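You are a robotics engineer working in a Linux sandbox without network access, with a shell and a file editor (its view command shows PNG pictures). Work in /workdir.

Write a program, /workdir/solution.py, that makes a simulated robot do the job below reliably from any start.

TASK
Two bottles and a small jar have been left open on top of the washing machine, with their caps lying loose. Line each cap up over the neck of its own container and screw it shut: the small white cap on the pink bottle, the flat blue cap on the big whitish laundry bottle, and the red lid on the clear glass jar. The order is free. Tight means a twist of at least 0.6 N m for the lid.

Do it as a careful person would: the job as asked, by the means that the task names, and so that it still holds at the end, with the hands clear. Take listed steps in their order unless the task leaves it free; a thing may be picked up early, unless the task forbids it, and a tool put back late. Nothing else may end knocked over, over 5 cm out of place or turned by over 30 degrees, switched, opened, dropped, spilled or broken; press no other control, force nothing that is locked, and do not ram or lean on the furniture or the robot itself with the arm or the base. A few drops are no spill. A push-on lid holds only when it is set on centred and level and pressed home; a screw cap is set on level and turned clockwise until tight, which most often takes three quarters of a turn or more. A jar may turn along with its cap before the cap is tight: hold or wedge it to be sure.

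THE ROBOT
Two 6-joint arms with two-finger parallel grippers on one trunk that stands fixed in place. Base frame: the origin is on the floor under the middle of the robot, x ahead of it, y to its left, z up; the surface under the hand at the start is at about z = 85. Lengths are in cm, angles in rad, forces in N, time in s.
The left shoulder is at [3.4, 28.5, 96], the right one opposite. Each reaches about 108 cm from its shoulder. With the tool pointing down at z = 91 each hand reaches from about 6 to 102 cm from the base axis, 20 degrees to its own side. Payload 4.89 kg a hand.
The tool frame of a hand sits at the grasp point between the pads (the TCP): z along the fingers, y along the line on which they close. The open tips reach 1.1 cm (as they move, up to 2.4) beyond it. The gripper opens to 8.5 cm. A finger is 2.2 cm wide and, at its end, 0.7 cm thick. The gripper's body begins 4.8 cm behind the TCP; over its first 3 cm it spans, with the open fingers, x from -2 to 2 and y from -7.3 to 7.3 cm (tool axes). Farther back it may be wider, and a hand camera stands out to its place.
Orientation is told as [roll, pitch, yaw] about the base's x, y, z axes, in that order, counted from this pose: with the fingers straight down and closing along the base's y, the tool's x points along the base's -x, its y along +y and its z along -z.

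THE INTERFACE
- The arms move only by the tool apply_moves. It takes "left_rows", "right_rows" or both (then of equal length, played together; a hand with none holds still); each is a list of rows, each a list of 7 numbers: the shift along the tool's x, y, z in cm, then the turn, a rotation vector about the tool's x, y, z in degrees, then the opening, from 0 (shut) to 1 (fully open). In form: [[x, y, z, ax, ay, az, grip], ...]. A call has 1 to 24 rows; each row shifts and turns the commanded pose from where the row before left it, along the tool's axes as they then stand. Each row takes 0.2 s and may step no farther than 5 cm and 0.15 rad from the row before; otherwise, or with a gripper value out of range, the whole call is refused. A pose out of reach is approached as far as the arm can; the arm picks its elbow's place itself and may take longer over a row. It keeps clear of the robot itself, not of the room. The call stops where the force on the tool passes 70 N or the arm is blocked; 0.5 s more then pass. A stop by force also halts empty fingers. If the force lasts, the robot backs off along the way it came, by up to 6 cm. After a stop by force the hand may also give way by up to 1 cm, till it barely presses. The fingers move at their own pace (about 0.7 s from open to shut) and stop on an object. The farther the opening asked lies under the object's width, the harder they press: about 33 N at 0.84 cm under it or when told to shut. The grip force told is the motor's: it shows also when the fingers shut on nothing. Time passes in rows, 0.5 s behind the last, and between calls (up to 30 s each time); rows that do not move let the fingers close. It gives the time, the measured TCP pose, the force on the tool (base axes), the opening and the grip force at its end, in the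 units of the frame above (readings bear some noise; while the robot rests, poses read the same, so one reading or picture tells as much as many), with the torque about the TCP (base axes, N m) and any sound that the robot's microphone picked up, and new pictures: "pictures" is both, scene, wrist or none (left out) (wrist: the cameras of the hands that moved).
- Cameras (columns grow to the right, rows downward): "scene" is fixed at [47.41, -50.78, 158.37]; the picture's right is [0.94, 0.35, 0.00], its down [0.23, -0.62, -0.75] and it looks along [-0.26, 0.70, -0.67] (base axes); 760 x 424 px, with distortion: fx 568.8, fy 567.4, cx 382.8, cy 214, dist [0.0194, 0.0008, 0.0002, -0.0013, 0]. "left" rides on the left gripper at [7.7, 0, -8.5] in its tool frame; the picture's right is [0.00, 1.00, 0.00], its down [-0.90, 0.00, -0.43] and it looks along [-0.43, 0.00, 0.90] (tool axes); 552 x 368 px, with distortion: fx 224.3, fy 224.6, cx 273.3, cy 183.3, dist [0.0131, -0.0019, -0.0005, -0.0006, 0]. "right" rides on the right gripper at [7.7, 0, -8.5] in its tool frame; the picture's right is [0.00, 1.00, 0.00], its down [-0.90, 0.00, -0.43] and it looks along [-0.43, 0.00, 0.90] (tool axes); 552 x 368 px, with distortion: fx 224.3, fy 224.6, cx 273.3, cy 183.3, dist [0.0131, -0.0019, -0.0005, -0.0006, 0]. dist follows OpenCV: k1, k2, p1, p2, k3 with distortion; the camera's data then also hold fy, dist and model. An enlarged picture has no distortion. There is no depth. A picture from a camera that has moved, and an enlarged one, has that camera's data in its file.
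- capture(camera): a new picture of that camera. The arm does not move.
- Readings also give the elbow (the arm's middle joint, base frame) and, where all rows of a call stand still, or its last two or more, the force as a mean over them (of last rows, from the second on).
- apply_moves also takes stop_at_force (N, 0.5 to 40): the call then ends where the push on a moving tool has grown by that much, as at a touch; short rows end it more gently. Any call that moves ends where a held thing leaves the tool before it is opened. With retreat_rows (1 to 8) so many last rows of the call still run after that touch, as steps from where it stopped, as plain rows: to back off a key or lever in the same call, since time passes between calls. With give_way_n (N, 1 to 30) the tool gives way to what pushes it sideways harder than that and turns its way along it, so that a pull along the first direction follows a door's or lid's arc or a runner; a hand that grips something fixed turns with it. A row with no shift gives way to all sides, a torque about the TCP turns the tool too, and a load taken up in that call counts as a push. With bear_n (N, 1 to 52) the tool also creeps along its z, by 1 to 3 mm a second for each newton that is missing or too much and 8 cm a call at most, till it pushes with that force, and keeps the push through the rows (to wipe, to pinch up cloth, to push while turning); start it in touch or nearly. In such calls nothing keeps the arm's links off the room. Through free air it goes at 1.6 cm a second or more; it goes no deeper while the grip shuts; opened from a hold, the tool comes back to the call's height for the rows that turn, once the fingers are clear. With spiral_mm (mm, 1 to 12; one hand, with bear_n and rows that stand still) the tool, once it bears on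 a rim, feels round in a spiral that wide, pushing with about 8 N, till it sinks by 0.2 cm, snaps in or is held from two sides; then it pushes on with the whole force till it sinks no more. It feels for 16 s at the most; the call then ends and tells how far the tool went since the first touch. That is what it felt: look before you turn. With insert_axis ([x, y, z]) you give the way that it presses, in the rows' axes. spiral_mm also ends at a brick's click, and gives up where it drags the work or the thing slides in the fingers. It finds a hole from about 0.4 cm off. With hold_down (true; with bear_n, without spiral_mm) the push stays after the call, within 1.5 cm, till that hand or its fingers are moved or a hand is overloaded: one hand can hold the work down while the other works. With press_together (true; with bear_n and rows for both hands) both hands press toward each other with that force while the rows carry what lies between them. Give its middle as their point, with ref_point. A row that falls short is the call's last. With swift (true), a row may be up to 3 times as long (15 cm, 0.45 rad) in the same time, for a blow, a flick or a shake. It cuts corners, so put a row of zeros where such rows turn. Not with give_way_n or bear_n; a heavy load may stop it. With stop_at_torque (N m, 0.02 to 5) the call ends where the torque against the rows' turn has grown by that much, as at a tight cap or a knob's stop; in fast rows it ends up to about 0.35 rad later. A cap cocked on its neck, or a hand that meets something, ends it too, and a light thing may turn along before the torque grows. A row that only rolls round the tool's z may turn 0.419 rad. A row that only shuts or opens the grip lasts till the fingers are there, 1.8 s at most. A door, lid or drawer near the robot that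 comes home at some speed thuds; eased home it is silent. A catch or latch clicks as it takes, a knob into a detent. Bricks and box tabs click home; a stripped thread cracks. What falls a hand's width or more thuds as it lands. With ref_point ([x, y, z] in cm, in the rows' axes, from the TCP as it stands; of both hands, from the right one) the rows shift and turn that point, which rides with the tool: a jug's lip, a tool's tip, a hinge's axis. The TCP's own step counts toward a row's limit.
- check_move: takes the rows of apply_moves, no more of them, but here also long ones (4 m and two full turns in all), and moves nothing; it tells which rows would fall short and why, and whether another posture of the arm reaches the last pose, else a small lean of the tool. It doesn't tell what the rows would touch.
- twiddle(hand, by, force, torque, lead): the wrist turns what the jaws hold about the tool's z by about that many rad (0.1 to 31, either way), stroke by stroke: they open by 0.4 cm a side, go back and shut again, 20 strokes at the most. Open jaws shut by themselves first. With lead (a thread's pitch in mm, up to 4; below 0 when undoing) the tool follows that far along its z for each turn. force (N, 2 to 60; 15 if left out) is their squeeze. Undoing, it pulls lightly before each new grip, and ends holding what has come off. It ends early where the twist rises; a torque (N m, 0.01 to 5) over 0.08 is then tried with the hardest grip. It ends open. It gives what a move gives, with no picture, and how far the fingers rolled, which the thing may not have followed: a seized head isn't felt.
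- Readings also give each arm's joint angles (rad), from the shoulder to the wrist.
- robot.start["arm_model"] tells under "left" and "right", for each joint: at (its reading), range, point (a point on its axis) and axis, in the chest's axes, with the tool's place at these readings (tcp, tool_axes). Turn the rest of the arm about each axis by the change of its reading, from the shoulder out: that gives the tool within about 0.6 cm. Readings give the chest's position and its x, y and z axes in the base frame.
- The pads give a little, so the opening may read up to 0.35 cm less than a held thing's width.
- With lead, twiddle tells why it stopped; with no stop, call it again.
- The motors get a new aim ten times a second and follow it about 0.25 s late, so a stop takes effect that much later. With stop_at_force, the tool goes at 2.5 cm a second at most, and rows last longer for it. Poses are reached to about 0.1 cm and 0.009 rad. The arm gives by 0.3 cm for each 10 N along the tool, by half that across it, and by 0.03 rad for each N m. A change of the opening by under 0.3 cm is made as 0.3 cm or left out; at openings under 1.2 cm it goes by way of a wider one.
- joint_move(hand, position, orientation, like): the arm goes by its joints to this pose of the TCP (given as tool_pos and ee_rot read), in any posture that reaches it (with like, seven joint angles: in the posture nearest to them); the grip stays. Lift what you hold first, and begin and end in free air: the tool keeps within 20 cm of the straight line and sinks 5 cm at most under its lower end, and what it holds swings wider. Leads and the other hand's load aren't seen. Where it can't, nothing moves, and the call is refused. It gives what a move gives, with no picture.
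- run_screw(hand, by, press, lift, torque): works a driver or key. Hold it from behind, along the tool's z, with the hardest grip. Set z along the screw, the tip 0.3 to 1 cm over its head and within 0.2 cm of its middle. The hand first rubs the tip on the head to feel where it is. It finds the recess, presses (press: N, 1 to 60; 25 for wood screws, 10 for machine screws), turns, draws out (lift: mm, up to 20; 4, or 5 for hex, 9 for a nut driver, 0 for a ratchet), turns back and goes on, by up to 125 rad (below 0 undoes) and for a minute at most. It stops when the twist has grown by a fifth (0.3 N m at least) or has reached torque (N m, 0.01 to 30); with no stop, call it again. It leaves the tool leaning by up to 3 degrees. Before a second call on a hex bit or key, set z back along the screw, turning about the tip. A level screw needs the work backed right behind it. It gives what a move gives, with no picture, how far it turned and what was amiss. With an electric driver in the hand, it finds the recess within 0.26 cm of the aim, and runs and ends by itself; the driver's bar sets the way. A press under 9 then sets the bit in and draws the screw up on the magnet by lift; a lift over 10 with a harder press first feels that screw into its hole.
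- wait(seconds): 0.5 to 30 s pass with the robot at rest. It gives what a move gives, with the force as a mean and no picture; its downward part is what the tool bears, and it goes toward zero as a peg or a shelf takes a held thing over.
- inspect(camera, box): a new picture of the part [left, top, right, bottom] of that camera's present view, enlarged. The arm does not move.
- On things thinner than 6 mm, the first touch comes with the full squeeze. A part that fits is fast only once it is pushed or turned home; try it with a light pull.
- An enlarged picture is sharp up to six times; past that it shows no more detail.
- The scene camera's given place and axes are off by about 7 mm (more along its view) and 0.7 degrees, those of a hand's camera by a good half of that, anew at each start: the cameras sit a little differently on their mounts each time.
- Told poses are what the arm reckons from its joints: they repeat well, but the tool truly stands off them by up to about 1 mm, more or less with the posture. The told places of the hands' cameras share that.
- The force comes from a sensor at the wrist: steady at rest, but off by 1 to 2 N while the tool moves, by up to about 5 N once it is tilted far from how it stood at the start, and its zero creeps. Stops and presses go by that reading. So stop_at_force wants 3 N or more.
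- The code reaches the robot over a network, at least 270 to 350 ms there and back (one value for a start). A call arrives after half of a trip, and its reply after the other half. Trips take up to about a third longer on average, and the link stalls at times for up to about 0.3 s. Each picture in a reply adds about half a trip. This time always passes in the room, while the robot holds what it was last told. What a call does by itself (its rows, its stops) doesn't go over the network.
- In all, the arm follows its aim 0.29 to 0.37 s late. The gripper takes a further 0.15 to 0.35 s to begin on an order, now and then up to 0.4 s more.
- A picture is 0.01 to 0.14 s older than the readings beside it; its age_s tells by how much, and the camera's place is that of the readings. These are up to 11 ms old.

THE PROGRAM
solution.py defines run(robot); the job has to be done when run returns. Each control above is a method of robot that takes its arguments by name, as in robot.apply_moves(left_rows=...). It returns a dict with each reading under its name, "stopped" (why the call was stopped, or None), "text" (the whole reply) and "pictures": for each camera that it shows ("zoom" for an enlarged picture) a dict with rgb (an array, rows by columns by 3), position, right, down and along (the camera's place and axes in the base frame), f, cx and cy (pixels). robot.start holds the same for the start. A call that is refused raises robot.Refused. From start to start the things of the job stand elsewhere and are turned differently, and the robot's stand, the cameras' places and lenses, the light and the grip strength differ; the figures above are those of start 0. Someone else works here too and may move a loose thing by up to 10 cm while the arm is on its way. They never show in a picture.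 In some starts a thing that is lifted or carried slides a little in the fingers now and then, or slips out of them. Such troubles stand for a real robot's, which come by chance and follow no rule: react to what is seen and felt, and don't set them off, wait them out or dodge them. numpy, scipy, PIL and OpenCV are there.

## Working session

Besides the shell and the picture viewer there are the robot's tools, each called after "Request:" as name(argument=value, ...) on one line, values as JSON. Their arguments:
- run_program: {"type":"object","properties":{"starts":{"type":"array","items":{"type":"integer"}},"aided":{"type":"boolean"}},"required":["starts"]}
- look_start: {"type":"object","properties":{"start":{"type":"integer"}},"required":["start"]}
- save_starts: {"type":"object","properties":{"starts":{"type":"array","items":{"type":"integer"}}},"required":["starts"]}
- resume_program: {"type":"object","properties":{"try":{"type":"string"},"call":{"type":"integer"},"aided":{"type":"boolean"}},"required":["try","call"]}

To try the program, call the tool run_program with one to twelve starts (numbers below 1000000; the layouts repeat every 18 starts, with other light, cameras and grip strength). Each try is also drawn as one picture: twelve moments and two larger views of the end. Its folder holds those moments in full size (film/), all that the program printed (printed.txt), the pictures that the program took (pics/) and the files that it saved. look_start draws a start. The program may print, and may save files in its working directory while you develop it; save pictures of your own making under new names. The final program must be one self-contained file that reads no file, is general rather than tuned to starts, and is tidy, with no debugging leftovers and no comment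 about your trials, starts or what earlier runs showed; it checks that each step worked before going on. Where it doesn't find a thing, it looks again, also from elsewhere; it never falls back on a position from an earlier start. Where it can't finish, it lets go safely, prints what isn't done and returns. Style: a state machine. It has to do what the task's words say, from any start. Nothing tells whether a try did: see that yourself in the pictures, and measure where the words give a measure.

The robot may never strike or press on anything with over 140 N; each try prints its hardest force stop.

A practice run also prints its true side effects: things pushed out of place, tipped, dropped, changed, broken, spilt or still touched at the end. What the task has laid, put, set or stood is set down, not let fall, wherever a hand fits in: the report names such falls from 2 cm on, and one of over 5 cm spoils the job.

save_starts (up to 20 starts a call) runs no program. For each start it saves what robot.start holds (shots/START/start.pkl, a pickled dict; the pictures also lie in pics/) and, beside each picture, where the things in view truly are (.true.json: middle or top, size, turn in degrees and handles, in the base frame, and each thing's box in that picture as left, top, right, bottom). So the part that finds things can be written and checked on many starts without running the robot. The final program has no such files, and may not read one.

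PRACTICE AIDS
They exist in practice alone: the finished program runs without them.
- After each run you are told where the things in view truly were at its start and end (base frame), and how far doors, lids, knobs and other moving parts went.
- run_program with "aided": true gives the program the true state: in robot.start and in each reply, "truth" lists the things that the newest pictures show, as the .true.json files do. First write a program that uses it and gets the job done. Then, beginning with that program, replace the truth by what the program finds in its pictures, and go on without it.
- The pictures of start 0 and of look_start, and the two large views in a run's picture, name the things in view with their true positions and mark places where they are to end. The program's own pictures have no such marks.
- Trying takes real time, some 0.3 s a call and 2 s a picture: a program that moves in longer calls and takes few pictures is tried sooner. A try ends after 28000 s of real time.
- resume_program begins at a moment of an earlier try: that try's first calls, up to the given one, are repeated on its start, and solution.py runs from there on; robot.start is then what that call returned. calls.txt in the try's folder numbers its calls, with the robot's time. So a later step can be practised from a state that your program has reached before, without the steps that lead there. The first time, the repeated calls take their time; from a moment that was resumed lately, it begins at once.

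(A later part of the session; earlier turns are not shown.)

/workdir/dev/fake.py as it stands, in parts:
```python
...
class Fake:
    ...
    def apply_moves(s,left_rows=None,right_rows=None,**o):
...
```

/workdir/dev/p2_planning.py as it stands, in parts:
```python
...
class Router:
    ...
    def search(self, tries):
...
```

Request:
run_program(starts=[100,101,102,103,104,105])

```text
start 100: the program ran to its end; ended at 637 s after 360 calls; force stops 0; side effects: none; picture: runs/027_start100/film.png
truly, at the start (base frame, cm): polish remover bottle middle [64.8, 20.1, 92.4], turned -20.0 degrees; laundry liquid bottle middle [59.2, -10.9, 94.9], turned 30.0 degrees; blend jar middle [61.5, 11.1, 88.0], turned -171.0 degrees; stain soak bottle middle [66.7, -22.8, 139.7], turned -82.0 degrees; wash powder box middle [67.9, -5.6, 140.5], turned -89.0 degrees; wash powder box middle [67.9, 12.9, 140.5], turned -89.0 degrees; lid middle [40.8, -10.0, 85.6], turned -90.0 degrees; lid middle [41.8, 3.0, 85.8], turned -90.0 degrees; lid middle [41.8, 18.0, 85.8], turned -90.0 degrees; hand towel middle [61.5, 58.3, 115.2], its own corners [[51.1, 57.0, 103.3], [72.0, 56.3, 104.3], [70.9, 60.2, 103.7], [50.6, 58.9, 104.8]], 8% lying open; dosing cup middle [70.0, -8.0, 88.0], turned -90.0 degrees
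truly, at the end (base frame, cm): polish remover bottle middle [64.7, 20.1, 92.4], turned -23.0 degrees; laundry liquid bottle middle [59.2, -10.5, 94.9], turned 29.0 degrees; blend jar middle [61.4, 11.1, 88.0], turned -173.0 degrees; fabric rinse bottle middle [67.4, 30.8, 141.2], turned -91.0 degrees; wash powder box middle [67.9, 12.9, 140.5], turned -89.0 degrees; lid middle [59.2, -10.5, 104.4], turned -46.0 degrees; stain soak bottle middle [66.7, -22.8, 139.7], turned -82.0 degrees; lid middle [64.7, 20.1, 99.3], turned 7.0 degrees; hand towel middle [61.5, 58.3, 115.2], its own corners [[51.1, 57.0, 103.3], [72.0, 56.3, 104.3], [70.9, 60.2, 103.7], [50.6, 58.9, 104.8]], 8% lying open; used towel middle [49.1, -49.1, 85.3], its own corners [[32.2, -34.7, 85.3], [34.6, -64.8, 85.4], [65.0, -63.0, 85.3], [62.5, -32.8, 85.4]], 100% lying open; wash powder box middle [67.9, -5.6, 140.5], turned -89.0 degrees
truly, parts that move: washing machine program dial turns from 0 (shut) to 315 (open) degrees: 0 at the start, 0 to 0 on the way, 0 at the end; washing machine soap drawer slides from 0 (shut) to 200 (open) mm: 0 at the start, 0 to 0 on the way, 0 at the end; tumble dryer water tank slides from 0 (shut) to 200 (open) mm: 0 at the start, 0 to 0 on the way, 0 at the end; tumble dryer program dial turns from 0 (shut) to 315 (open) degrees: 0 at the start, 0 to 0 on the way, 0 at the end
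The blue cap is tight, at 0.79 N m.
The white cap is tight, at 0.79 N m.
The red lid is tight, at 1.03 N m.
end t=631 calls=360 [250, 259, 255]

start 101: the program ran to its end; ended at 525 s after 291 calls; force stops 0; side effects: none; picture: runs/027_start101/film.png
truly, at the start (base frame, cm): polish remover bottle middle [45.6, 18.8, 92.4], turned -72.0 degrees; laundry liquid bottle middle [49.5, -13.5, 94.9], turned 124.0 degrees; blend jar middle [60.6, 2.7, 88.0], turned 15.0 degrees; wash powder box middle [67.9, 12.9, 140.5], turned -89.0 degrees; stain soak bottle middle [66.7, -22.8, 139.7], turned -82.0 degrees; wash powder box middle [67.9, -5.6, 140.5], turned -89.0 degrees; lid middle [37.0, -14.4, 85.6], turned -90.0 degrees; lid middle [38.0, -1.4, 85.8], turned -90.0 degrees; lid middle [38.0, 13.6, 85.8], turned -90.0 degrees
truly, at the end (base frame, cm): polish remover bottle middle [45.6, 18.9, 92.4], turned -72.0 degrees; laundry liquid bottle middle [49.6, -13.6, 94.9], turned 126.0 degrees; blend jar middle [60.5, 2.7, 88.0], turned 19.0 degrees; lid middle [49.6, -13.6, 104.4], turned 107.0 degrees; lid middle [45.6, 18.9, 99.3], turned 1.0 degrees; wash powder box middle [67.9, 12.9, 140.5], turned -89.0 degrees; stain soak bottle middle [66.7, -22.8, 139.7], turned -82.0 degrees; hand towel middle [61.5, 58.3, 115.2], its own corners [[51.1, 57.0, 103.3], [72.0, 56.3, 104.3], [70.9, 60.2, 103.7], [50.6, 58.9, 104.8]], 8% lying open; used towel middle [49.1, -49.1, 85.3], its own corners [[32.2, -34.7, 85.3], [34.6, -64.8, 85.4], [65.0, -63.0, 85.3], [62.5, -32.8, 85.4]], 100% lying open; wash powder box middle [67.9, -5.6, 140.5], turned -89.0 degrees
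truly, parts that move: washing machine program dial turns from 0 (shut) to 315 (open) degrees: 0 at the start, 0 to 0 on the way, 0 at the end; washing machine soap drawer slides from 0 (shut) to 200 (open) mm: 0 at the start, 0 to 0 on the way, 0 at the end; tumble dryer water tank slides from 0 (shut) to 200 (open) mm: 0 at the start, 0 to 0 on the way, 0 at the end; tumble dryer program dial turns from 0 (shut) to 315 (open) degrees: 0 at the start, 0 to 0 on the way, 0 at the end
The blue cap is tight, at 0.83 N m.
The white cap is tight, at 0.82 N m.
The red lid is tight, at 0.97 N m.
end t=519 calls=291 [251, 260, 256]

start 102: the program ran to its end; ended at 613 s after 351 calls; force stops 0; side effects: none; picture: runs/027_start102/film.png
truly, at the start (base frame, cm): polish remover bottle middle [47.0, 31.7, 92.4], turned 117.0 degrees; laundry liquid bottle middle [53.1, 4.0, 94.9], turned 179.0 degrees; blend jar middle [57.1, 19.7, 88.0], turned -94.0 degrees; fabric rinse bottle middle [72.4, 35.8, 141.2], turned -91.0 degrees; fabric rinse bottle middle [72.3, 46.6, 141.2], turned -91.0 degrees; hand towel middle [66.5, 63.3, 115.2], its own corners [[56.1, 62.0, 103.3], [77.0, 61.3, 104.3], [75.9, 65.2, 103.7], [55.6, 63.9, 104.8]], 8% lying open; wash powder box middle [72.9, 17.9, 140.5], turned -89.0 degrees; wash powder box middle [72.9, -0.6, 140.5], turned -89.0 degrees; lid middle [33.9, -5.0, 85.6], turned -90.0 degrees; lid middle [34.9, 8.0, 85.8], turned -90.0 degrees; lid middle [34.9, 23.0, 85.8], turned -90.0 degrees
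truly, at the end (base frame, cm): polish remover bottle middle [47.0, 31.6, 92.4], turned 115.0 degrees; laundry liquid bottle middle [53.2, 3.9, 94.9], turned 176.0 degrees; blend jar middle [57.1, 19.7, 88.0], turned -97.0 degrees; lid middle [47.0, 31.6, 99.3], turned -86.0 degrees; lid middle [53.2, 3.9, 104.4], turned 11.0 degrees; fabric rinse bottle middle [72.4, 35.8, 141.2], turned -91.0 degrees; wash powder box middle [72.9, 17.9, 140.5], turned -89.0 degrees; fabric rinse bottle middle [72.3, 46.6, 141.2], turned -91.0 degrees; lid middle [57.1, 19.7, 90.7], turned -10.0 degrees; used towel middle [54.1, -44.1, 85.3], its own corners [[37.2, -29.7, 85.3], [39.6, -59.8, 85.4], [70.0, -58.0, 85.3], [67.5, -27.8, 85.4]], 100% lying open; wash powder box middle [72.9, -0.6, 140.5], turned -89.0 degrees
truly, parts that move: washing machine program dial turns from 0 (shut) to 315 (open) degrees: 0 at the start, 0 to 0 on the way, 0 at the end; washing machine soap drawer slides from 0 (shut) to 200 (open) mm: 0 at the start, 0 to 0 on the way, 0 at the end; washing machine door turns from 0 (shut) to 130 (open) degrees: 0 at the start, 0 to 0 on the way, 0 at the end; tumble dryer water tank slides from 0 (shut) to 200 (open) mm: 0 at the start, 0 to 0 on the way, 0 at the end; tumble dryer program dial turns from 0 (shut) to 315 (open) degrees: 0 at the start, 0 to 0 on the way, 0 at the end; washing machine power button slides from 0 (shut) to 2 (open) mm: -0 at the start, -0 to -0 on the way, -0 at the end; washing machine start button slides from 0 (shut) to 2 (open) mm: -0 at the start, -0 to -0 on the way, -0 at the end
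The blue cap is tight, at 0.80 N m.
The white cap is tight, at 0.76 N m.
line_up: what the right hand held has slipped out
The red lid is tight, at 0.78 N m.
end t=608 calls=351 [251, 260, 255]

start 103: the program ran to its end; ended at 613 s after 346 calls; force stops 0; side effects: none; picture: runs/027_start103/film.png
truly, at the start (base frame, cm): polish remover bottle middle [47.6, 15.9, 92.4], turned -170.0 degrees; laundry liquid bottle middle [52.9, -13.1, 94.9], turned 96.0 degrees; blend jar middle [62.1, 7.4, 88.0], turned 53.0 degrees; stain soak bottle middle [66.7, -22.8, 139.7], turned -82.0 degrees; wash powder box middle [67.9, -5.6, 140.5], turned -89.0 degrees; lid middle [38.0, 13.2, 85.8], turned -90.0 degrees; lid middle [37.0, -14.8, 85.6], turned -90.0 degrees; hand towel middle [61.5, 58.3, 115.2], its own corners [[51.1, 57.0, 103.3], [72.0, 56.3, 104.3], [70.9, 60.2, 103.7], [50.6, 58.9, 104.8]], 8% lying open; lid middle [38.0, -1.8, 85.8], turned -90.0 degrees; dosing cup middle [70.0, -8.0, 88.0], turned -90.0 degrees; washing machine plug middle [83.8, -12.0, 97.0], turned -90.0 degrees; used towel middle [49.1, -49.1, 85.3], its own corners [[32.2, -34.7, 85.3], [34.6, -64.8, 85.4], [65.0, -63.0, 85.3], [62.5, -32.8, 85.4]], 100% lying open
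truly, at the end (base frame, cm): polish remover bottle middle [47.6, 15.6, 92.4], turned -170.0 degrees; laundry liquid bottle middle [53.0, -13.1, 94.9], turned 97.0 degrees; blend jar middle [62.2, 7.4, 88.0], turned 49.0 degrees; lid middle [53.0, -13.1, 104.4], turned -52.0 degrees; lid middle [47.6, 15.6, 99.3], turned 7.0 degrees; wash powder box middle [67.9, 12.9, 140.5], turned -89.0 degrees; stain soak bottle middle [66.7, -22.8, 139.7], turned -82.0 degrees; hand towel middle [61.5, 58.3, 115.2], its own corners [[51.1, 57.0, 103.3], [72.0, 56.3, 104.3], [70.9, 60.2, 103.7], [50.6, 58.9, 104.8]], 8% lying open; used towel middle [49.1, -49.1, 85.3], its own corners [[32.2, -34.7, 85.3], [34.6, -64.8, 85.4], [65.0, -63.0, 85.3], [62.5, -32.8, 85.4]], 100% lying open; wash powder box middle [67.9, -5.6, 140.5], turned -89.0 degrees
truly, parts that move: washing machine program dial turns from 0 (shut) to 315 (open) degrees: 0 at the start, 0 to 0 on the way, 0 at the end; washing machine soap drawer slides from 0 (shut) to 200 (open) mm: 0 at the start, 0 to 0 on the way, 0 at the end; tumble dryer water tank slides from 0 (shut) to 200 (open) mm: 0 at the start, 0 to 0 on the way, 0 at the end
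The blue cap is tight, at 0.82 N m.
The white cap is tight, at 0.91 N m.
The red lid is tight, at 0.84 N m.
end t=608 calls=346 [251, 262, 255]

start 104: the program ran to its end; ended at 633 s after 360 calls; force stops 0; side effects: none; picture: runs/027_start104/film.png
truly, at the start (base frame, cm): polish remover bottle middle [54.4, 31.5, 92.4], turned 40.0 degrees; laundry liquid bottle middle [59.5, -3.5, 94.9], turned 148.0 degrees; blend jar middle [55.7, 20.8, 88.0], turned -33.0 degrees; fabric rinse bottle middle [67.4, 35.8, 141.2], turned -91.0 degrees; wash powder box middle [67.9, 17.9, 140.5], turned -89.0 degrees; lid middle [47.8, 23.0, 85.8], turned -90.0 degrees; wash powder box middle [67.9, -0.6, 140.5], turned -89.0 degrees; stain soak bottle middle [66.7, -17.8, 139.7], turned -82.0 degrees; hand towel middle [61.5, 63.3, 115.2], its own corners [[51.1, 62.0, 103.3], [72.0, 61.3, 104.3], [70.9, 65.2, 103.7], [50.6, 63.9, 104.8]], 8% lying open; lid middle [46.8, -5.0, 85.6], turned -90.0 degrees; lid middle [47.8, 8.0, 85.8], turned -90.0 degrees; stain soak bottle middle [66.9, -27.8, 139.7], turned -85.0 degrees; washing machine soap drawer middle [33.7, 35.5, 77.0], slid to 0.0 (shut 0.0, open 20.0)
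truly, at the end (base frame, cm): polish remover bottle middle [54.5, 31.7, 92.4], turned 41.0 degrees; laundry liquid bottle middle [59.3, -3.4, 94.9], turned 153.0 degrees; blend jar middle [55.9, 20.9, 88.0], turned -32.0 degrees; fabric rinse bottle middle [67.4, 35.8, 141.2], turned -91.0 degrees; wash powder box middle [67.9, 17.9, 140.5], turned -89.0 degrees; lid middle [54.5, 31.7, 99.3], turned 0.0 degrees; stain soak bottle middle [66.9, -27.8, 139.7], turned -85.0 degrees; stain soak bottle middle [66.7, -17.8, 139.7], turned -82.0 degrees; lid middle [59.3, -3.4, 104.4], turned -100.0 degrees; lid middle [55.9, 20.9, 90.7], turned -9.0 degrees; wash powder box middle [67.9, -0.6, 140.5], turned -89.0 degrees; used towel middle [49.1, -44.1, 85.3], its own corners [[32.2, -29.7, 85.3], [34.6, -59.8, 85.4], [65.0, -58.0, 85.3], [62.5, -27.8, 85.4]], 100% lying open; hand towel middle [61.5, 63.3, 115.2], its own corners [[51.1, 62.0, 103.3], [72.0, 61.3, 104.3], [70.9, 65.2, 103.7], [50.6, 63.9, 104.8]], 8% lying open
truly, parts that move: washing machine soap drawer slides from 0 (shut) to 200 (open) mm: 0 at the start, 0 to 0 on the way, 0 at the end; washing machine program dial turns from 0 (shut) to 315 (open) degrees: 0 at the start, 0 to 0 on the way, 0 at the end
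The blue cap is tight, at 0.83 N m.
The white cap is tight, at 0.76 N m.
The red lid is tight, at 1.01 N m.
end t=633 calls=360 [251, 262, 255]

start 105: the program ran to its end; ended at 470 s after 279 calls; force stops 0; side effects: none; picture: runs/027_start105/film.png
truly, at the start (base frame, cm): polish remover bottle middle [42.9, 29.7, 92.4], turned 135.0 degrees; laundry liquid bottle middle [52.1, -8.7, 94.9], turned 24.0 degrees; blend jar middle [46.6, 7.6, 88.0], turned -11.0 degrees; fabric rinse bottle middle [67.4, 35.8, 141.2], turned -91.0 degrees; stain soak bottle middle [66.7, -17.8, 139.7], turned -82.0 degrees; wash powder box middle [67.9, -0.6, 140.5], turned -89.0 degrees; wash powder box middle [67.9, 17.9, 140.5], turned -89.0 degrees; lid middle [37.0, -10.1, 85.6], turned -90.0 degrees; hand towel middle [61.5, 63.3, 115.2], its own corners [[51.1, 62.0, 103.3], [72.0, 61.3, 104.3], [70.9, 65.2, 103.7], [50.6, 63.9, 104.8]], 8% lying open; lid middle [38.0, 2.9, 85.8], turned -90.0 degrees; dosing cup middle [70.0, -3.0, 88.0], turned -90.0 degrees; lid middle [38.0, 17.9, 85.8], turned -90.0 degrees; washing machine plug middle [83.8, -7.0, 97.0], turned -90.0 degrees
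truly, at the end (base frame, cm): polish remover bottle middle [43.0, 30.0, 92.4], turned 134.0 degrees; laundry liquid bottle middle [52.0, -8.8, 94.9], turned 23.0 degrees; blend jar middle [46.6, 7.6, 88.0], turned -15.0 degrees; lid middle [43.0, 30.0, 99.3], turned 0.0 degrees; fabric rinse bottle middle [67.4, 35.8, 141.2], turned -91.0 degrees; wash powder box middle [67.9, 17.9, 140.5], turned -89.0 degrees; lid middle [52.0, -8.8, 104.4], turned 87.0 degrees; stain soak bottle middle [66.7, -17.8, 139.7], turned -82.0 degrees; wash powder box middle [67.9, -0.6, 140.5], turned -89.0 degrees; used towel middle [49.1, -44.1, 85.3], its own corners [[32.2, -29.7, 85.3], [34.6, -59.8, 85.4], [65.0, -58.0, 85.3], [62.5, -27.8, 85.4]], 100% lying open; lid middle [46.6, 7.6, 90.7], turned -4.0 degrees; hand towel middle [61.5, 63.3, 115.2], its own corners [[51.1, 62.0, 103.3], [72.0, 61.3, 104.3], [70.9, 65.2, 103.7], [50.6, 63.9, 104.8]], 8% lying open
truly, parts that move: washing machine program dial turns from 0 (shut) to 315 (open) degrees: 0 at the start, 0 to 0 on the way, 0 at the end; tumble dryer water tank slides from 0 (shut) to 200 (open) mm: 0 at the start, 0 to 0 on the way, 0 at the end; washing machine soap drawer slides from 0 (shut) to 200 (open) mm: 0 at the start, 0 to 0 on the way, 0 at the end; tumble dryer program dial turns from 0 (shut) to 315 (open) degrees: 0 at the start, 0 to 0 on the way, 0 at the end
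The blue cap is tight, at 0.78 N m.
The white cap is tight, at 0.87 N m.
The red lid is tight, at 0.84 N m.
end t=465 calls=279 [250, 258, 255]
```

```bash
cd /workdir; ls runs | tail -8; ls runs/027_start100/film; grep -il "leant\|hardest\|crack\|thud" runs/027_*/log.txt; grep -ih "leant\|hardest\|crack\|thud" runs/027_*/log.txt | cut -c1-400; for d in runs/027_*; do echo $d; tail -9 $d/log.txt | cut -c1-260; done
```

```text
025_start30
026_start30
027_start100
027_start101
027_start102
027_start103
027_start104
027_start105
00_0s.png
01_21s.png
02_57s.png
03_82s.png
04_104s.png
05_155s.png
06_194s.png
07_275s.png
08_344s.png
09_425s.png
10_586s.png
11_637s.png
runs/027_start100
  #357 capture {'camera': 'left'}
  #358 inspect {'camera': 'left', 'box': [336, 174, 398, 236]}
     find r=1.55 h=15.13 guess=[64.6  19.94] -> [64.61 19.94] cover=0.65 scale=1.025 ok
  #359 inspect {'camera': 'left', 'box': [288, 173, 350, 235]}
     find r=2.67 h=6.38 guess=[61.41 11.11] -> [61.28 11.05] cover=0.90 scale=0.998 ok
  #360 inspect {'camera': 'left', 'box': [272, 231, 334, 293]}
     find r=2.9 h=6.00 guess=[69.87 -8.04] -> [69.9  -8.02] cover=0.76 scale=1.015 ok
   {'laund': [59.16, -10.67], 'pink ': [64.61, 19.94], 'jar': [61.28, 11.05], 'dosin': [69.9, -8.02]} [ 26.   -18.25] {'left': [-0.04, -0.11, 0.17, -0.02, -0.02, -0.03], 'right': [0.6, 0.11, 0.31, -0.11, 0.11, -0.04]}
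CHOOSE
runs/027_start101
  #288 inspect {'camera': 'right', 'box': [236, 186, 298, 248]}
     find r=2.9 h=6.00 guess=[69.86 -8.17] -> [69.82 -8.19] cover=0.98 scale=1.023 ok
  #289 capture {'camera': 'left'}
  #290 inspect {'camera': 'left', 'box': [247, 133, 309, 195]}
     find r=1.55 h=15.13 guess=[45.63 18.71] -> [45.63 18.69] cover=0.95 scale=1.015 ok
  #291 inspect {'camera': 'left', 'box': [264, 193, 326, 255]}
     find r=2.67 h=6.38 guess=[60.56  2.68] -> [60.48  2.68] cover=0.77 scale=0.999 ok
   {'laund': [49.58, -13.7], 'pink ': [45.63, 18.69], 'jar': [60.48, 2.68], 'dosin': [69.82, -8.19]} [ 26.   -18.25] {'left': [0.15, 0.01, -0.1, -0.26, -0.03, -0.03], 'right': [0.07, -0.11, -0.33, -0.03, -0.13, 0.08]}
CHOOSE
runs/027_start102
  #348 capture {'camera': 'left'}
  #349 inspect {'camera': 'left', 'box': [244, 224, 306, 286]}
     find r=2.15 h=20.08 guess=[53.39  3.75] -> [53.35  3.81] cover=1.00 scale=1.009 ok
  #350 inspect {'camera': 'left', 'box': [298, 77, 360, 139]}
     find r=1.55 h=15.13 guess=[47.06 31.65] -> [47.03 31.68] cover=0.87 scale=1.000 ok
  #351 inspect {'camera': 'left', 'box': [294, 139, 356, 201]}
     find r=2.67 h=6.38 guess=[57.26 19.73] -> [57.18 19.69] cover=0.90 scale=1.005 ok
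   {'laund': [53.35, 3.81], 'pink ': [47.03, 31.68], 'jar': [57.18, 19.69], 'dosin': [75.31, -2.97]} [ 31.   -13.25] {'left': [0.02, -0.2, -0.98, 0.16, 0.21, 0.02], 'right': [-0.0, -0.06, -0.2, -0.08, -0.13, 0.36]}
CHOOSE
runs/027_start103
  #343 inspect {'camera': 'right', 'box': [297, 195, 359, 257]}
     find r=2.67 h=6.38 guess=[62.12  7.42] -> [62.19  7.37] cover=0.74 scale=1.003 ok
  #344 inspect {'camera': 'right', 'box': [235, 189, 297, 251]}
     find r=2.9 h=6.00 guess=[70.2  -7.96] -> [70.06 -8.05] cover=0.91 scale=1.030 ok
  #345 capture {'camera': 'left'}
  #346 inspect {'camera': 'left', 'box': [251, 155, 313, 217]}
     find r=1.55 h=15.13 guess=[47.58 15.67] -> [47.58 15.66] cover=0.95 scale=1.016 ok
   {'laund': [53.04, -13.15], 'pink ': [47.58, 15.66], 'jar': [62.19, 7.37], 'dosin': [70.06, -8.05]} [ 26. -18.] {'left': [-0.07, -0.43, -0.75, 0.06, -0.23, -0.02], 'right': [0.26, -0.15, 1.09, 0.17, 0.23, -0.07]}
CHOOSE
runs/027_start104
  #356 inspect {'camera': 'left', 'box': [289, 131, 351, 193]}
     find r=2.67 h=6.38 guess=[55.67 20.77] -> [55.82 20.97] cover=0.89 scale=1.003 ok
  #357 t=629.1 l n=7  p=[41.99, 5.97, 128.04] yaw=-100 F=[0.7, 0.4, -0.1] T=[-0.06, 0.09, -0.01] w=8.49
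  #358 capture {'camera': 'left'}
  #359 inspect {'camera': 'left', 'box': [363, 132, 425, 194]}
     find r=2.15 h=20.08 guess=[59.32 -3.31] -> [59.34 -3.34] cover=0.98 scale=1.013 ok
  #360 t=632.8 l n=7  p=[40.0, 26.04, 127.91] yaw=-60 F=[0.3, 0.6, -0.1] T=[-0.08, 0.02, -0.02] w=8.49
   {'laund': [59.34, -3.34], 'pink ': [54.4, 31.77], 'jar': [55.82, 20.97], 'dosin': [70.08, -2.86]} [ 26. -13.] {'left': [0.37, -0.04, 0.25, 0.02, 0.24, 0.22], 'right': [-0.14, 0.14, 0.23, -0.04, 0.31, 0.06]}
CHOOSE
runs/027_start105
  #276 inspect {'camera': 'right', 'box': [348, 162, 410, 224]}
     find r=2.67 h=6.38 guess=[46.69  7.69] -> [46.71  7.55] cover=0.86 scale=1.005 ok
  #277 inspect {'camera': 'right', 'box': [253, 193, 315, 255]}
     find r=2.9 h=6.00 guess=[70.22 -3.08] -> [70.21 -3.08] cover=0.95 scale=1.031 ok
  #278 capture {'camera': 'left'}
  #279 inspect {'camera': 'left', 'box': [273, 66, 335, 128]}
     find r=1.55 h=15.13 guess=[43.21 30.12] -> [43.18 30.13] cover=0.92 scale=1.001 ok
   {'laund': [52.21, -8.69], 'pink ': [43.18, 30.13], 'jar': [46.71, 7.55], 'dosin': [70.21, -3.08]} [ 26.25 -13.  ] {'left': [0.09, 0.08, 0.37, 0.05, -0.1, 0.18], 'right': [-0.22, -0.15, 0.45, 0.02, -0.33, 0.56]}
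CHOOSE
```

View /workdir/runs/027_start100/film.png

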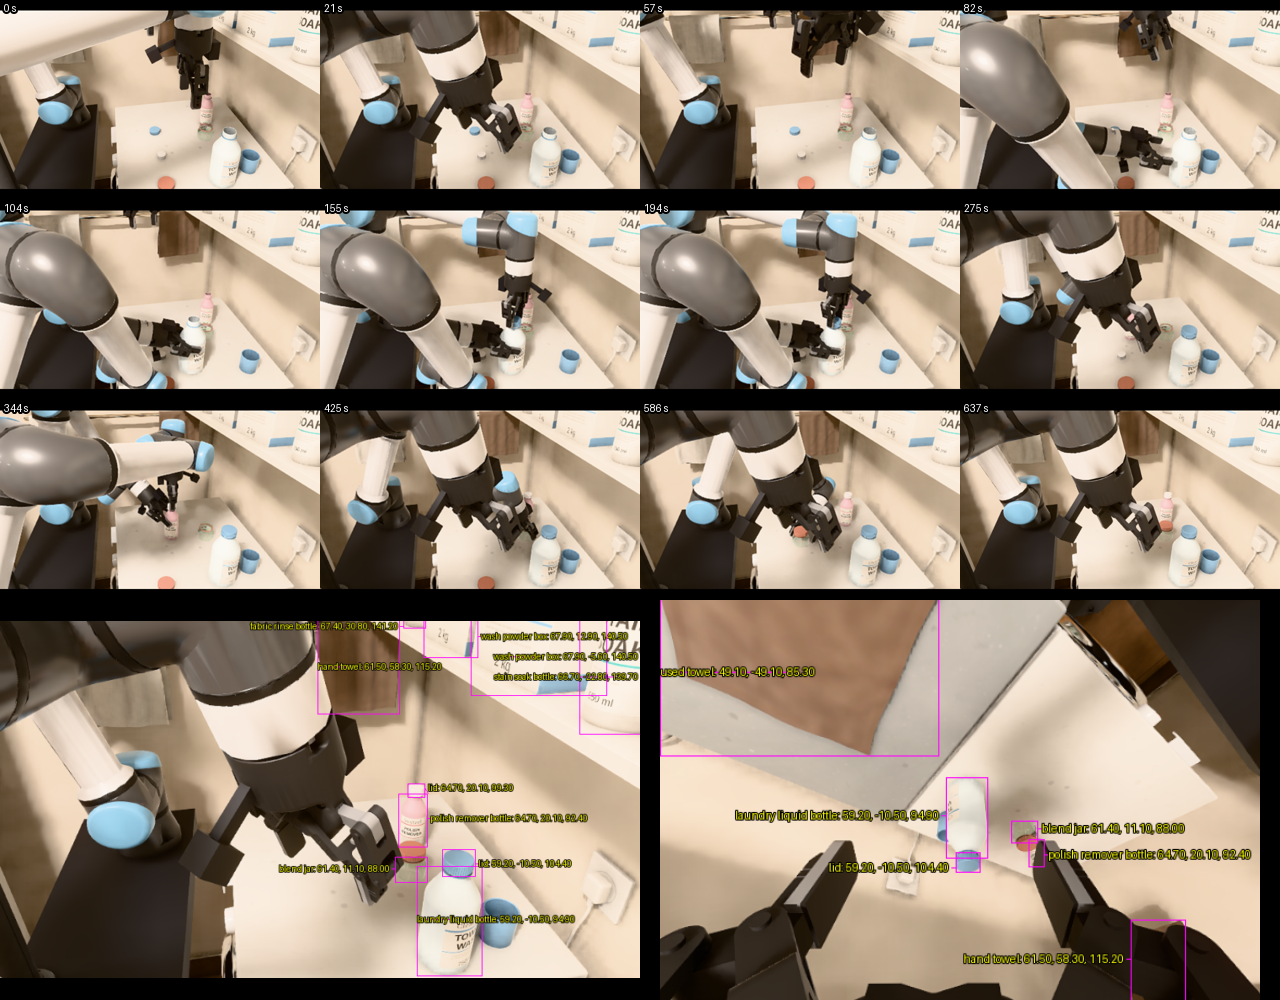

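```bash
cd /workdir; python - <<'E'
import re,glob
for d in sorted(glob.glob('runs/027_*')):
    L=open(d+'/log.txt').read().split('\n'); print(d)
    on=False
    for l in L:
        if l=='TIGHTEN': on=True; row=[]; continue
        if on and l.startswith('   turned'): on=False; print('   ',' '.join(row[3:]))
        elif on:
            m=re.search(r'T=\[[^,]*,[^,]*, ([^\]]*)\]',l)
            if m: row.append(m.group(1))
E
grep -n -B14 -A60 "slipped out" runs/027_start102/log.txt | cut -c1-230 | head -110
python - <<'E'
from PIL import Image
import glob
ims=[Image.open(sorted(glob.glob(f'/workdir/runs/027_start{s}/film/*.png'))[-1]).convert('RGB') for s in range(100,106)]
w,h=ims[0].size
M=Image.new('RGB',(2*w,3*h))
for i,im in enumerate(ims): M.paste(im,((i%2)*w,(i//2)*h))
M.save('/workdir/v/ends027.png'); print(M.size)
E
```

```text
runs/027_start100
    0.02 0.3 0.45 0.52 0.58 0.62 0.67 0.75 0.79
    0.29 0.28 0.32 0.33 0.33 0.32 0.3 0.37 0.69 0.79
    0.34 0.35 0.38 0.4 0.44 0.49 0.49 0.56 0.54 0.52 0.53 0.69 1.03
runs/027_start101
    0.4 0.61 0.69 0.71 0.75 0.83
    0.28 0.31 0.33 0.36 0.36 0.34 0.34 0.46 0.82
    0.36 0.41 0.42 0.45 0.47 0.52 0.52 0.55 0.55 0.56 0.57 0.97
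runs/027_start102
    0.24 0.54 0.61 0.66 0.72 0.75 0.8
    0.29 0.3 0.32 0.37 0.36 0.35 0.35 0.43 0.74 0.72 0.7 0.69 0.63 0.68 0.71 0.76
    0.33 0.38 0.39 0.42 0.45 0.48 0.51 0.54 0.54 0.55 0.54 0.59 0.78
runs/027_start103
    0.37 0.5 0.57 0.63 0.66 0.71 0.73 0.82
    0.34 0.35 0.37 0.36 0.35 0.36 0.43 0.77 0.91
    0.33 0.36 0.39 0.42 0.46 0.49 0.52 0.55 0.56 0.57 0.57 0.58 0.84
runs/027_start104
    0.39 0.49 0.55 0.6 0.69 0.65 0.77 0.83
    0.31 0.34 0.35 0.34 0.34 0.33 0.5 0.76 0.74 0.69 0.58 0.61 0.67 0.76
    0.33 0.37 0.4 0.4 0.48 0.5 0.51 0.52 0.55 0.55 0.54 0.58 1.01
runs/027_start105
    0.38 0.55 0.61 0.67 0.73 0.78
    0.27 0.27 0.29 0.34 0.36 0.35 0.34 0.32 0.4 0.72 0.87
    0.33 0.36 0.37 0.42 0.42 0.46 0.48 0.51 0.54 0.54 0.53 0.54 0.62 0.84
347-  #223 t=382.8 l n=1  p=[54.97, 19.28, 87.9] yaw=45 F=[-2.4, -0.6, 1.5] T=[0.19, -0.3, 0.12] w=8.52
348-  #224 t=384.9 l n=1  p=[54.97, 19.29, 87.9] yaw=45 F=[-2.4, -1.0, 1.6] T=[0.2, -0.31, 0.08] w=6.24
349-FETCH
350-  #225 t=386.5 r n=1  p=[35.89, -29.91, 122.24] yaw=35 F=[-0.8, 0.2, -0.1] T=[0.02, -0.12, -0.01] w=7.44
351-  #226 t=390.5 r n=15  p=[34.03, -5.17, 90.15] yaw=45 F=[0.3, -0.6, 0.0] T=[0.11, 0.04, 0.02] w=7.44
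352-  #227 inspect {'camera': 'right', 'box': [205, 138, 343, 276]}
353-     find r=2.67 h=1.30 guess=[33.97 -5.08] -> [34.   -5.03] cover=0.95 scale=0.999 ok
354-     hollow False
355-  #228 t=392.3 r n=1  p=[34.01, -4.95, 90.29] yaw=45 F=[-0.1, -0.4, -0.3] T=[0.1, -0.02, 0.0] w=7.44
356-  #229 t=394.7 r n=7 {'stop_at_force': 8} p=[33.96, -5.11, 87.26] yaw=45 F=[-0.8, 0.0, 0.1] T=[0.03, -0.11, 0.0] w=7.44
357-  #230 t=397.1 r n=1  p=[33.95, -5.11, 87.28] yaw=45 F=[-0.2, 0.0, -0.2] T=[0.02, -0.02, 0.0] w=5.4
358-  #231 t=398.7 r n=3  p=[34.02, -4.94, 90.32] yaw=45 F=[-0.2, 0.1, -0.5] T=[0.03, -0.02, -0.02] w=5.4
359-LINE_UP
360-  #232 t=401.0 r n=9  p=[41.9, 6.55, 99.25] yaw=43 F=[-0.2, -0.8, 0.1] T=[0.15, -0.03, 0.0] w=0.0 STOP stopped in row 7 (right hand): the held thing left the tool; the comma
361:  !! Mishap('what the right hand held has slipped out')
362-RECOVER
363-  #233 t=403.1 r n=6  p=[41.84, 6.54, 109.28] yaw=43 F=[-0.5, -0.2, -0.6] T=[0.06, -0.08, -0.01] w=0.0
364-  #234 t=406.9 r n=14  p=[36.18, -29.95, 122.15] yaw=35 F=[-0.4, 0.2, -0.4] T=[0.03, -0.07, 0.01] w=0.0
365-  #235 t=409.1 r n=1  p=[36.19, -29.95, 122.15] yaw=35 F=[0.0, 0.6, -0.2] T=[-0.02, -0.03, 0.0] w=8.52
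366-  #236 t=410.9 l n=1  p=[54.97, 19.29, 87.9] yaw=45 F=[-2.1, -1.6, 1.1] T=[0.23, -0.26, 0.02] w=8.52
367-  #237 t=413.3 l n=7  p=[60.12, 24.49, 90.84] yaw=45 F=[-1.9, -0.9, 0.6] T=[0.12, -0.21, 0.06] w=8.52
368-  #238 t=415.1 l n=4  p=[60.09, 24.49, 96.82] yaw=45 F=[-1.7, -1.0, 1.1] T=[0.17, -0.24, 0.02] w=8.52
369-  #239 t=419.3 l n=11  p=[53.13, 28.91, 98.02] yaw=-24 F=[-0.1, -0.2, 0.4] T=[0.04, -0.06, 0.0] w=8.52
370-  #240 t=422.6 l n=12  p=[39.92, 26.02, 128.0] yaw=-60 F=[0.6, 0.5, -0.3] T=[-0.07, 0.08, -0.03] w=8.52
371-SURVEY
372-  #241 capture {'camera': 'right'}
373-  #242 inspect {'camera': 'right', 'box': [464, 142, 526, 204]}
374-     find r=1.55 h=15.13 guess=[27.75  9.25] -> [27.05  6.92] cover=0.10 scale=0.997 NO
375-  #243 inspect {'camera': 'right', 'box': [343, 173, 405, 235]}
376-     find r=1.55 h=15.13 guess=[44.5 -0.5] -> [44.83 -0.76] cover=0.49 scale=0.982 NO
377-  #244 inspect {'camera': 'right', 'box': [305, 150, 367, 212]}
378-     find r=2.71 h=4.65 guess=[50.5  -1.75] -> [49.57 -0.68] cover=0.30 scale=1.026 NO
379-  #245 inspect {'camera': 'right', 'box': [351, 72, 413, 134]}
380-     find r=2.71 h=4.65 guess=[32.   -9.25] -> [ 32.92 -10.96] cover=0.14 scale=1.055 NO
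381-  #246 inspect {'camera': 'right', 'box': [350, 126, 412, 188]}
382-     find r=2.67 h=1.30 guess=[40.75  4.  ] -> [40.77  4.34] cover=0.77 scale=0.999 ok
383-  #247 inspect {'camera': 'right', 'box': [242, 199, 304, 261]}
384-     find r=2.9 h=6.00 guess=[75.08 -3.08] -> [75.04 -3.09] cover=0.85 scale=1.025 ok
385-  #248 capture {'camera': 'left'}
386-  #249 inspect {'camera': 'left', 'box': [243, 224, 305, 286]}
387-     find r=2.15 h=20.08 guess=[53.36  3.82] -> [53.36  3.81] cover=0.99 scale=1.010 ok
388-  #250 inspect {'camera': 'left', 'box': [298, 78, 360, 140]}
389-     find r=1.55 h=15.13 guess=[47.04 31.66] -> [47.04 31.67] cover=0.85 scale=1.000 ok
390-  #251 inspect {'camera': 'left', 'box': [279, 134, 341, 196]}
391-     find r=2.71 h=4.65 guess=[54.37 18.63] -> [54.42 18.53] cover=1.00 scale=1.004 ok
392-  #252 inspect {'camera': 'left', 'box': [201, 148, 263, 210]}
393-     find r=2.67 h=1.30 guess=[40.77  4.34] -> [40.8  4.4] cover=0.97 scale=1.001 ok
394-   {'laund': [53.36, 3.81], 'pink ': [47.04, 31.67], 'jar': [54.42, 18.53], 'dosin': [75.04, -3.09], 'red l': [40.79, 4.37]} [ 31.   -13.25] {'left': [0.02, -0.2, -0.98, 0.16, 0.21, 0.02], 'right': [-0.0, -0.06, -0.2, -0.08, -
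395-CHOOSE
396-  t=423 #252 cap jar l az-142 dip24u [54.4 18.5]->[54.4 18.5] [68, 8] cpu=1
397-HOLD
398-  #253 t=434.8 l n=8  p=[52.75, 26.75, 108.28] yaw=-60 F=[-0.4, 0.0, -0.3] T=[-0.02, -0.07, 0.01] w=8.52
399-  #254 t=436.8 l n=5  p=[58.66, 24.6, 97.74] yaw=-57 F=[0.2, -0.3, 0.4] T=[0.03, 0.0, 0.0] w=8.52
400-  #255 t=438.1 l n=1  p=[59.95, 25.07, 96.22] yaw=-53 F=[-0.7, 0.0, 0.2] T=[0.0, -0.11, 0.0] w=8.52
401-  #256 t=442.1 l n=15  p=[60.93, 23.42, 90.76] yaw=38 F=[-3.0, -1.2, 0.2] T=[0.11, -0.23, 0.08] w=8.52
402-  #257 inspect {'camera': 'left', 'box': [216, 103, 328, 215]}
403-     find r=2.71 h=4.65 guess=[54.42 18.53] -> [54.27 18.63] cover=0.97 scale=0.997 ok
404-  #258 t=443.9 l n=1  p=[60.71, 23.58, 90.69] yaw=37 F=[-2.2, -1.8, 1.2] T=[0.23, -0.28, -0.04] w=8.52
405-  #259 t=445.1 l n=1  p=[60.73, 23.57, 90.68] yaw=38 F=[-1.8, -1.5, 0.3] T=[0.14, -0.17, -0.03] w=8.52
406-  #260 t=449.2 l n=16 {'stop_at_force': 12} p=[54.93, 19.15, 87.48] yaw=37 F=[-1.2, -1.0, 1.4] T=[0.21, -0.23, -0.03] w=8.52
407-  #261 t=451.6 l n=1  p=[54.94, 19.16, 87.49] yaw=37 F=[-1.3, -1.2, 1.4] T=[0.24, -0.24, -0.03] w=6.24
408-CARRY
409-FETCH
410-  #262 t=453.3 r n=1  p=[36.18, -29.95, 122.15] yaw=35 F=[-0.4, 0.1, -0.4] T=[0.05, -0.09, 0.02] w=7.44
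411-  #263 t=457.7 r n=17  p=[40.68, 4.48, 90.29] yaw=38 F=[-0.2, -0.5, 0.0] T=[0.13, -0.04, 0.01] w=7.44
412-  #264 inspect {'camera': 'right', 'box': [201, 138, 338, 274]}
413-     find r=2.67 h=1.30 guess=[40.79  4.37] -> [40.81  4.41] cover=0.97 scale=1.001 ok
414-     hollow False
415-  #265 t=459.5 r n=1  p=[40.81, 4.37, 90.28] yaw=38 F=[-0.3, -0.6, 0.0] T=[0.12, -0.03, 0.0] w=7.44
416-  #266 t=461.6 r n=6 {'stop_at_force': 8} p=[40.84, 4.4, 87.24] yaw=38 F=[-0.4, -0.3, 0.1] T=[0.08, -0.05, 0.01] w=7.44
417-  #267 t=463.9 r n=1  p=[40.84, 4.41, 87.26] yaw=38 F=[-0.6, -0.3, -0.5] T=[0.07, -0.09, 0.0] w=5.4
418-  #268 t=465.4 r n=3  p=[40.8, 4.43, 90.37] yaw=38 F=[-0.3, -0.3, -0.5] T=[0.08, -0.05, 0.0] w=5.4
419-LINE_UP
420-  #269 t=468.5 r n=10  p=[45.52, -6.07, 115.1] yaw=36 F=[-0.4, 0.4, -0.8] T=[-0.02, -0.08, -0.01] w=5.4
421-  #270 t=471.5 r n=10  p=[54.31, 18.65, 104.5] yaw=37 F=[-0.1, -0.8, -0.6] T=[0.15, -0.02, 0.0] w=5.4
(1280, 1200)
```

View /workdir/v/ends027.png

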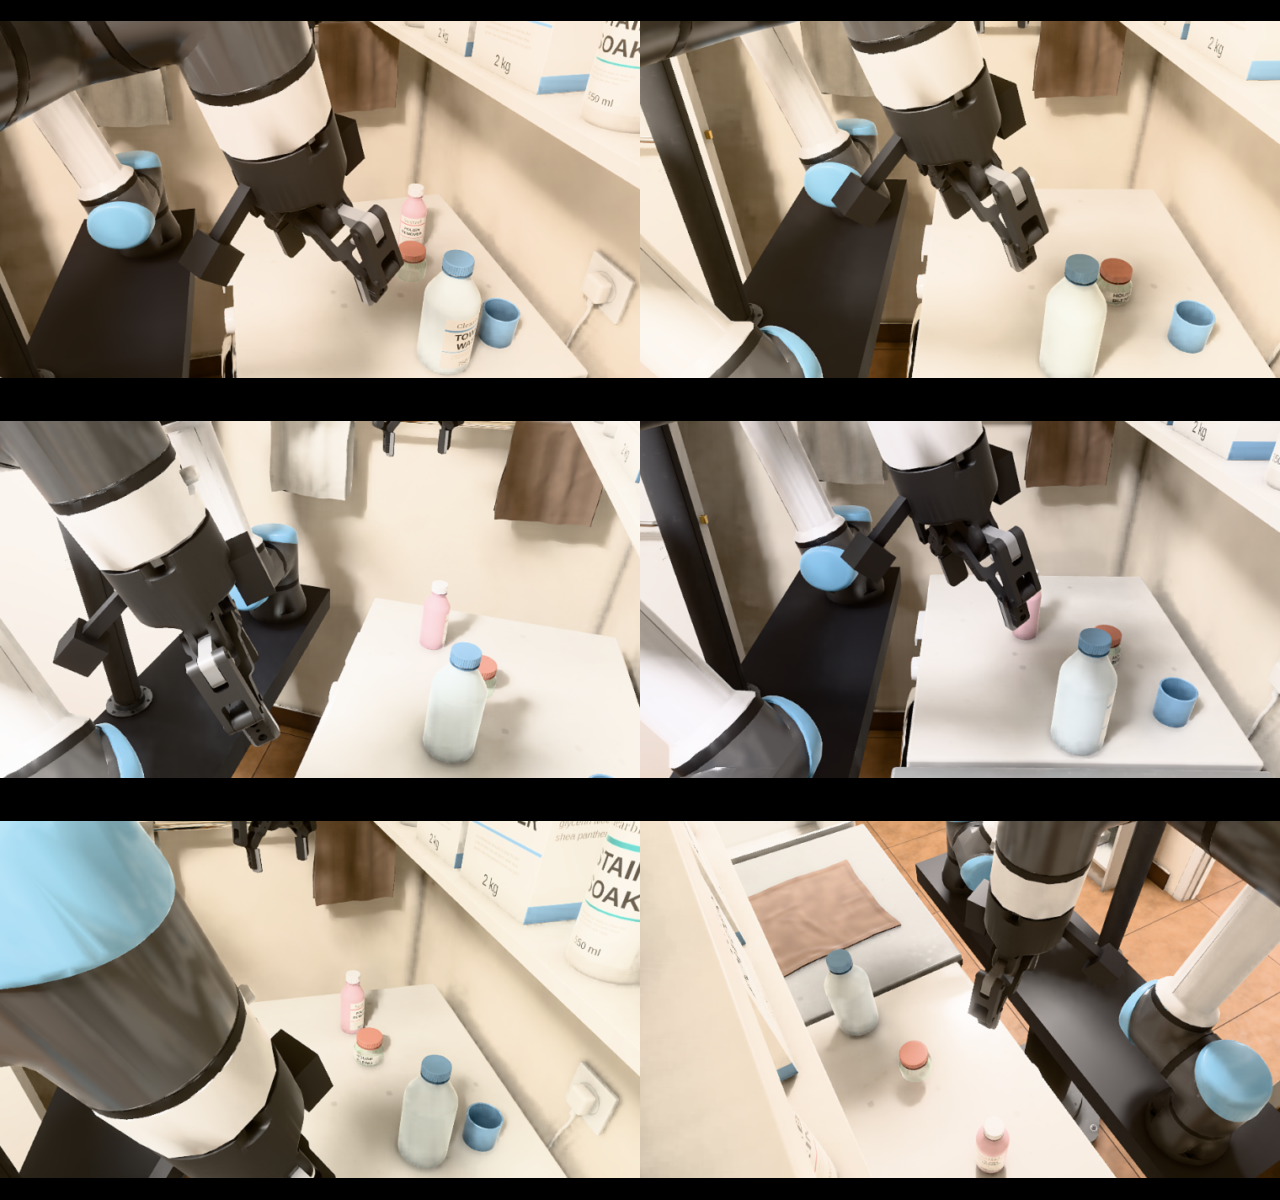

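```bash
cd /workdir; grep -n -A12 "^TIGHTEN" runs/027_start102/log.txt | head -14 | cut -c1-200; cat > solution.py <<'E'
import numpy as np
def run(robot):
    s=robot.start
    h='left' if s['left_grip_width']<5 else 'right'
    def tr(r):
        o={}
        for t in r.get('truth') or []:
            if t['name']=='laundry liquid bottle' or t['name']=='lid' and 4<max(t['size'])<5: o[t['name']]=t['yaw']
        return list(o.values())
    def go(rows,**k):
        r=robot.apply_moves(**{h+'_rows':rows},**k)
        L=[l for l in r['text'].split('\n') if 'sound' in l or 'crack' in l]
        print(round(np.degrees(r[h+'_ee_rot'][2]),1),r[h+'_torque'][2],tr(r),r['stopped'] or '',L or '',end=' | ')
        return r
    for i in range(24):
        r=go([[0,0,0,0,0,1.5,0]],pictures='both')
        if r[h+'_torque'][2]>1.6: break
    go([[0,0,0,0,0,0,0.78]],pictures='both')
E
```

```text
171:TIGHTEN
172-  #101 t=156.4 l n=1  p=[53.21, 3.91, 106.02] yaw=72 F=[0.6, 0.4, -0.4] T=[-0.08, 0.08, -0.01] w=5.6
173-  #102 t=159.3 l n=10  p=[53.3, 3.93, 106.02] yaw=142 F=[0.3, 0.3, -0.3] T=[-0.06, 0.03, 0.0] w=5.6
174-  #103 t=161.7 l n=1  p=[53.3, 3.9, 106.04] yaw=142 F=[-0.7, -0.4, -0.4] T=[0.01, 0.02, 0.0] w=4.32
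175-  #104 t=162.9 l n=1  p=[53.29, 3.9, 106.04] yaw=142 F=[-0.3, -0.1, 0.1] T=[-0.05, 0.02, 0.24] w=4.32
176-  #105 t=164.1 l n=1  p=[53.29, 3.89, 106.04] yaw=140 F=[-0.7, 0.6, -0.7] T=[-0.16, -0.03, 0.54] w=4.32
177-  #106 t=165.2 l n=1  p=[53.34, 3.91, 106.05] yaw=139 F=[-1.9, -0.7, -0.2] T=[-0.1, 0.09, 0.61] w=4.32
178-  #107 t=166.4 l n=1  p=[53.3, 3.89, 106.04] yaw=138 F=[-0.4, -1.0, -0.3] T=[-0.02, 0.11, 0.66] w=4.32
179-  #108 t=167.6 l n=1  p=[53.29, 3.88, 106.04] yaw=136 F=[-0.5, -0.8, 0.1] T=[-0.03, 0.04, 0.72] w=4.32
180-  #109 t=168.7 l n=1  p=[53.29, 3.88, 106.03] yaw=135 F=[-0.2, -0.3, 0.9] T=[-0.09, 0.03, 0.75] w=4.32
181-  #110 t=169.9 l n=1  p=[53.31, 3.92, 106.04] yaw=133 F=[-1.1, -1.2, 0.2] T=[-0.12, 0.02, 0.8] w=4.32
182-   turned 251
183-LET_GO
--
```

Request:
resume_program(try="027_start102", call=110, aided=true)

```text
start 102: the program ran to its end; ended at 209 s after 25 calls; force stops 0; side effects: detergent is still touched; picture: runs/028_start102/film.png
truly, at the start (base frame, cm): polish remover bottle middle [47.0, 31.7, 92.4], turned 117.0 degrees; laundry liquid bottle middle [53.1, 4.0, 94.9], turned 179.0 degrees; blend jar middle [57.1, 19.7, 88.0], turned -94.0 degrees; fabric rinse bottle middle [72.4, 35.8, 141.2], turned -91.0 degrees; fabric rinse bottle middle [72.3, 46.6, 141.2], turned -91.0 degrees; hand towel middle [66.5, 63.3, 115.2], its own corners [[56.1, 62.0, 103.3], [77.0, 61.3, 104.3], [75.9, 65.2, 103.7], [55.6, 63.9, 104.8]], 8% lying open; wash powder box middle [72.9, 17.9, 140.5], turned -89.0 degrees; wash powder box middle [72.9, -0.6, 140.5], turned -89.0 degrees; lid middle [33.9, -5.0, 85.6], turned -90.0 degrees; lid middle [34.9, 8.0, 85.8], turned -90.0 degrees; lid middle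 [34.9, 23.0, 85.8], turned -90.0 degrees
truly, at the end (base frame, cm): polish remover bottle middle [47.0, 31.7, 92.4], turned 117.0 degrees; laundry liquid bottle middle [53.3, 3.9, 94.9], turned 172.0 degrees; blend jar middle [57.1, 19.7, 88.0], turned -94.0 degrees; lid middle [53.3, 3.9, 104.4], turned -5.0 degrees; lid middle [34.9, 8.0, 85.8], turned -90.0 degrees; lid middle [33.9, -5.0, 85.6], turned -90.0 degrees; dosing cup middle [75.0, -3.0, 88.0], turned -90.0 degrees; washing machine program dial middle [29.6, 17.5, 77.6], turned to 0.0 degrees (shut 0.0, open 315.0); wash powder box middle [72.9, -0.6, 140.5], turned -89.0 degrees; wash powder box middle [72.9, 17.9, 140.5], turned -89.0 degrees
truly, parts that move: washing machine program dial turns from 0 (shut) to 315 (open) degrees: 0 at the start, 0 to 0 on the way, 0 at the end; tumble dryer water tank slides from 0 (shut) to 200 (open) mm: 0 at the start, 0 to 0 on the way, 0 at the end; washing machine soap drawer slides from 0 (shut) to 200 (open) mm: 0 at the start, 0 to 0 on the way, 0 at the end; washing machine door turns from 0 (shut) to 130 (open) degrees: 0 at the start, 0 to 0 on the way, 0 at the end
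131.9 0.88 [175.0, 8.0]   | 130.7 0.89 [174.0, 7.0]   | 128.6 0.66 [172.0, 4.0]   | 127.6 0.83 [171.0, 3.0]   | 126.1 0.97 [171.0, 2.0]   | 124.8 1.01 [171.0, 1.0]   | 123.5 1.07 [171.0, 0.0]   | 121.7 1.13 [171.0, -2.0]   | 120.5 1.11 [171.0, -3.0]   | 118.8 1.14 [171.0, -5.0]   | 117.6 1.11 [171.0, -6.0]   | 115.8 1.14 [171.0, -7.0]   | 114.8 1.2 [170.0, -8.0]   | 113.2 1.2 [170.0, -8.0]   | 111.7 1.21 [170.0, -8.0]   | 109.9 1.21 [170.0, -8.0]   | 108.4 1.2 [170.0, -8.0]   | 106.9 1.18 [170.0, -8.0]   | 105.4 1.16 [170.0, -8.0]   | 103.7 1.09 [171.0, -8.0]   | 102.5 1.08 [171.0, -7.0]   | 100.6 1.03 [171.0, -7.0]   | 99.0 0.93 [171.0, -7.0]   | 97.5 0.93 [171.0, -7.0]   | 95.9 0.0 [172.0, -5.0]   |
```

```bash
cd /workdir; cat > solution.py <<'E'
import numpy as np
def run(robot):
    s=robot.start
    h='left' if s['left_grip_width']<5 else 'right'
    print(s['left_gripper_force'],s['right_gripper_force'])
    def tr(r):
        o={}
        for t in r.get('truth') or []:
            if t['name']=='laundry liquid bottle' or t['name']=='lid' and 4<max(t['size'])<5: o[t['name']]=t['yaw']
        return list(o.values())
    r=robot.twiddle(hand=h,by=0.7,force=60,torque=1.5)
    print([l for l in r['text'].split('\n') if 'elbow' not in l and 'joint' not in l and 'chest' not in l and 'truth' not in l])
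    print(tr(robot.capture(camera='scene')))
E
grep -h "gripper_force\|grip_force" runs/027_start10*/log.txt | head -3; sed -n 1,5p runs/027_start102/calls.txt
```

```text
1 2.6 s apply_moves
2 5.4 s apply_moves
3 5.8 s capture
4 6.4 s inspect
5 7.0 s inspect
```

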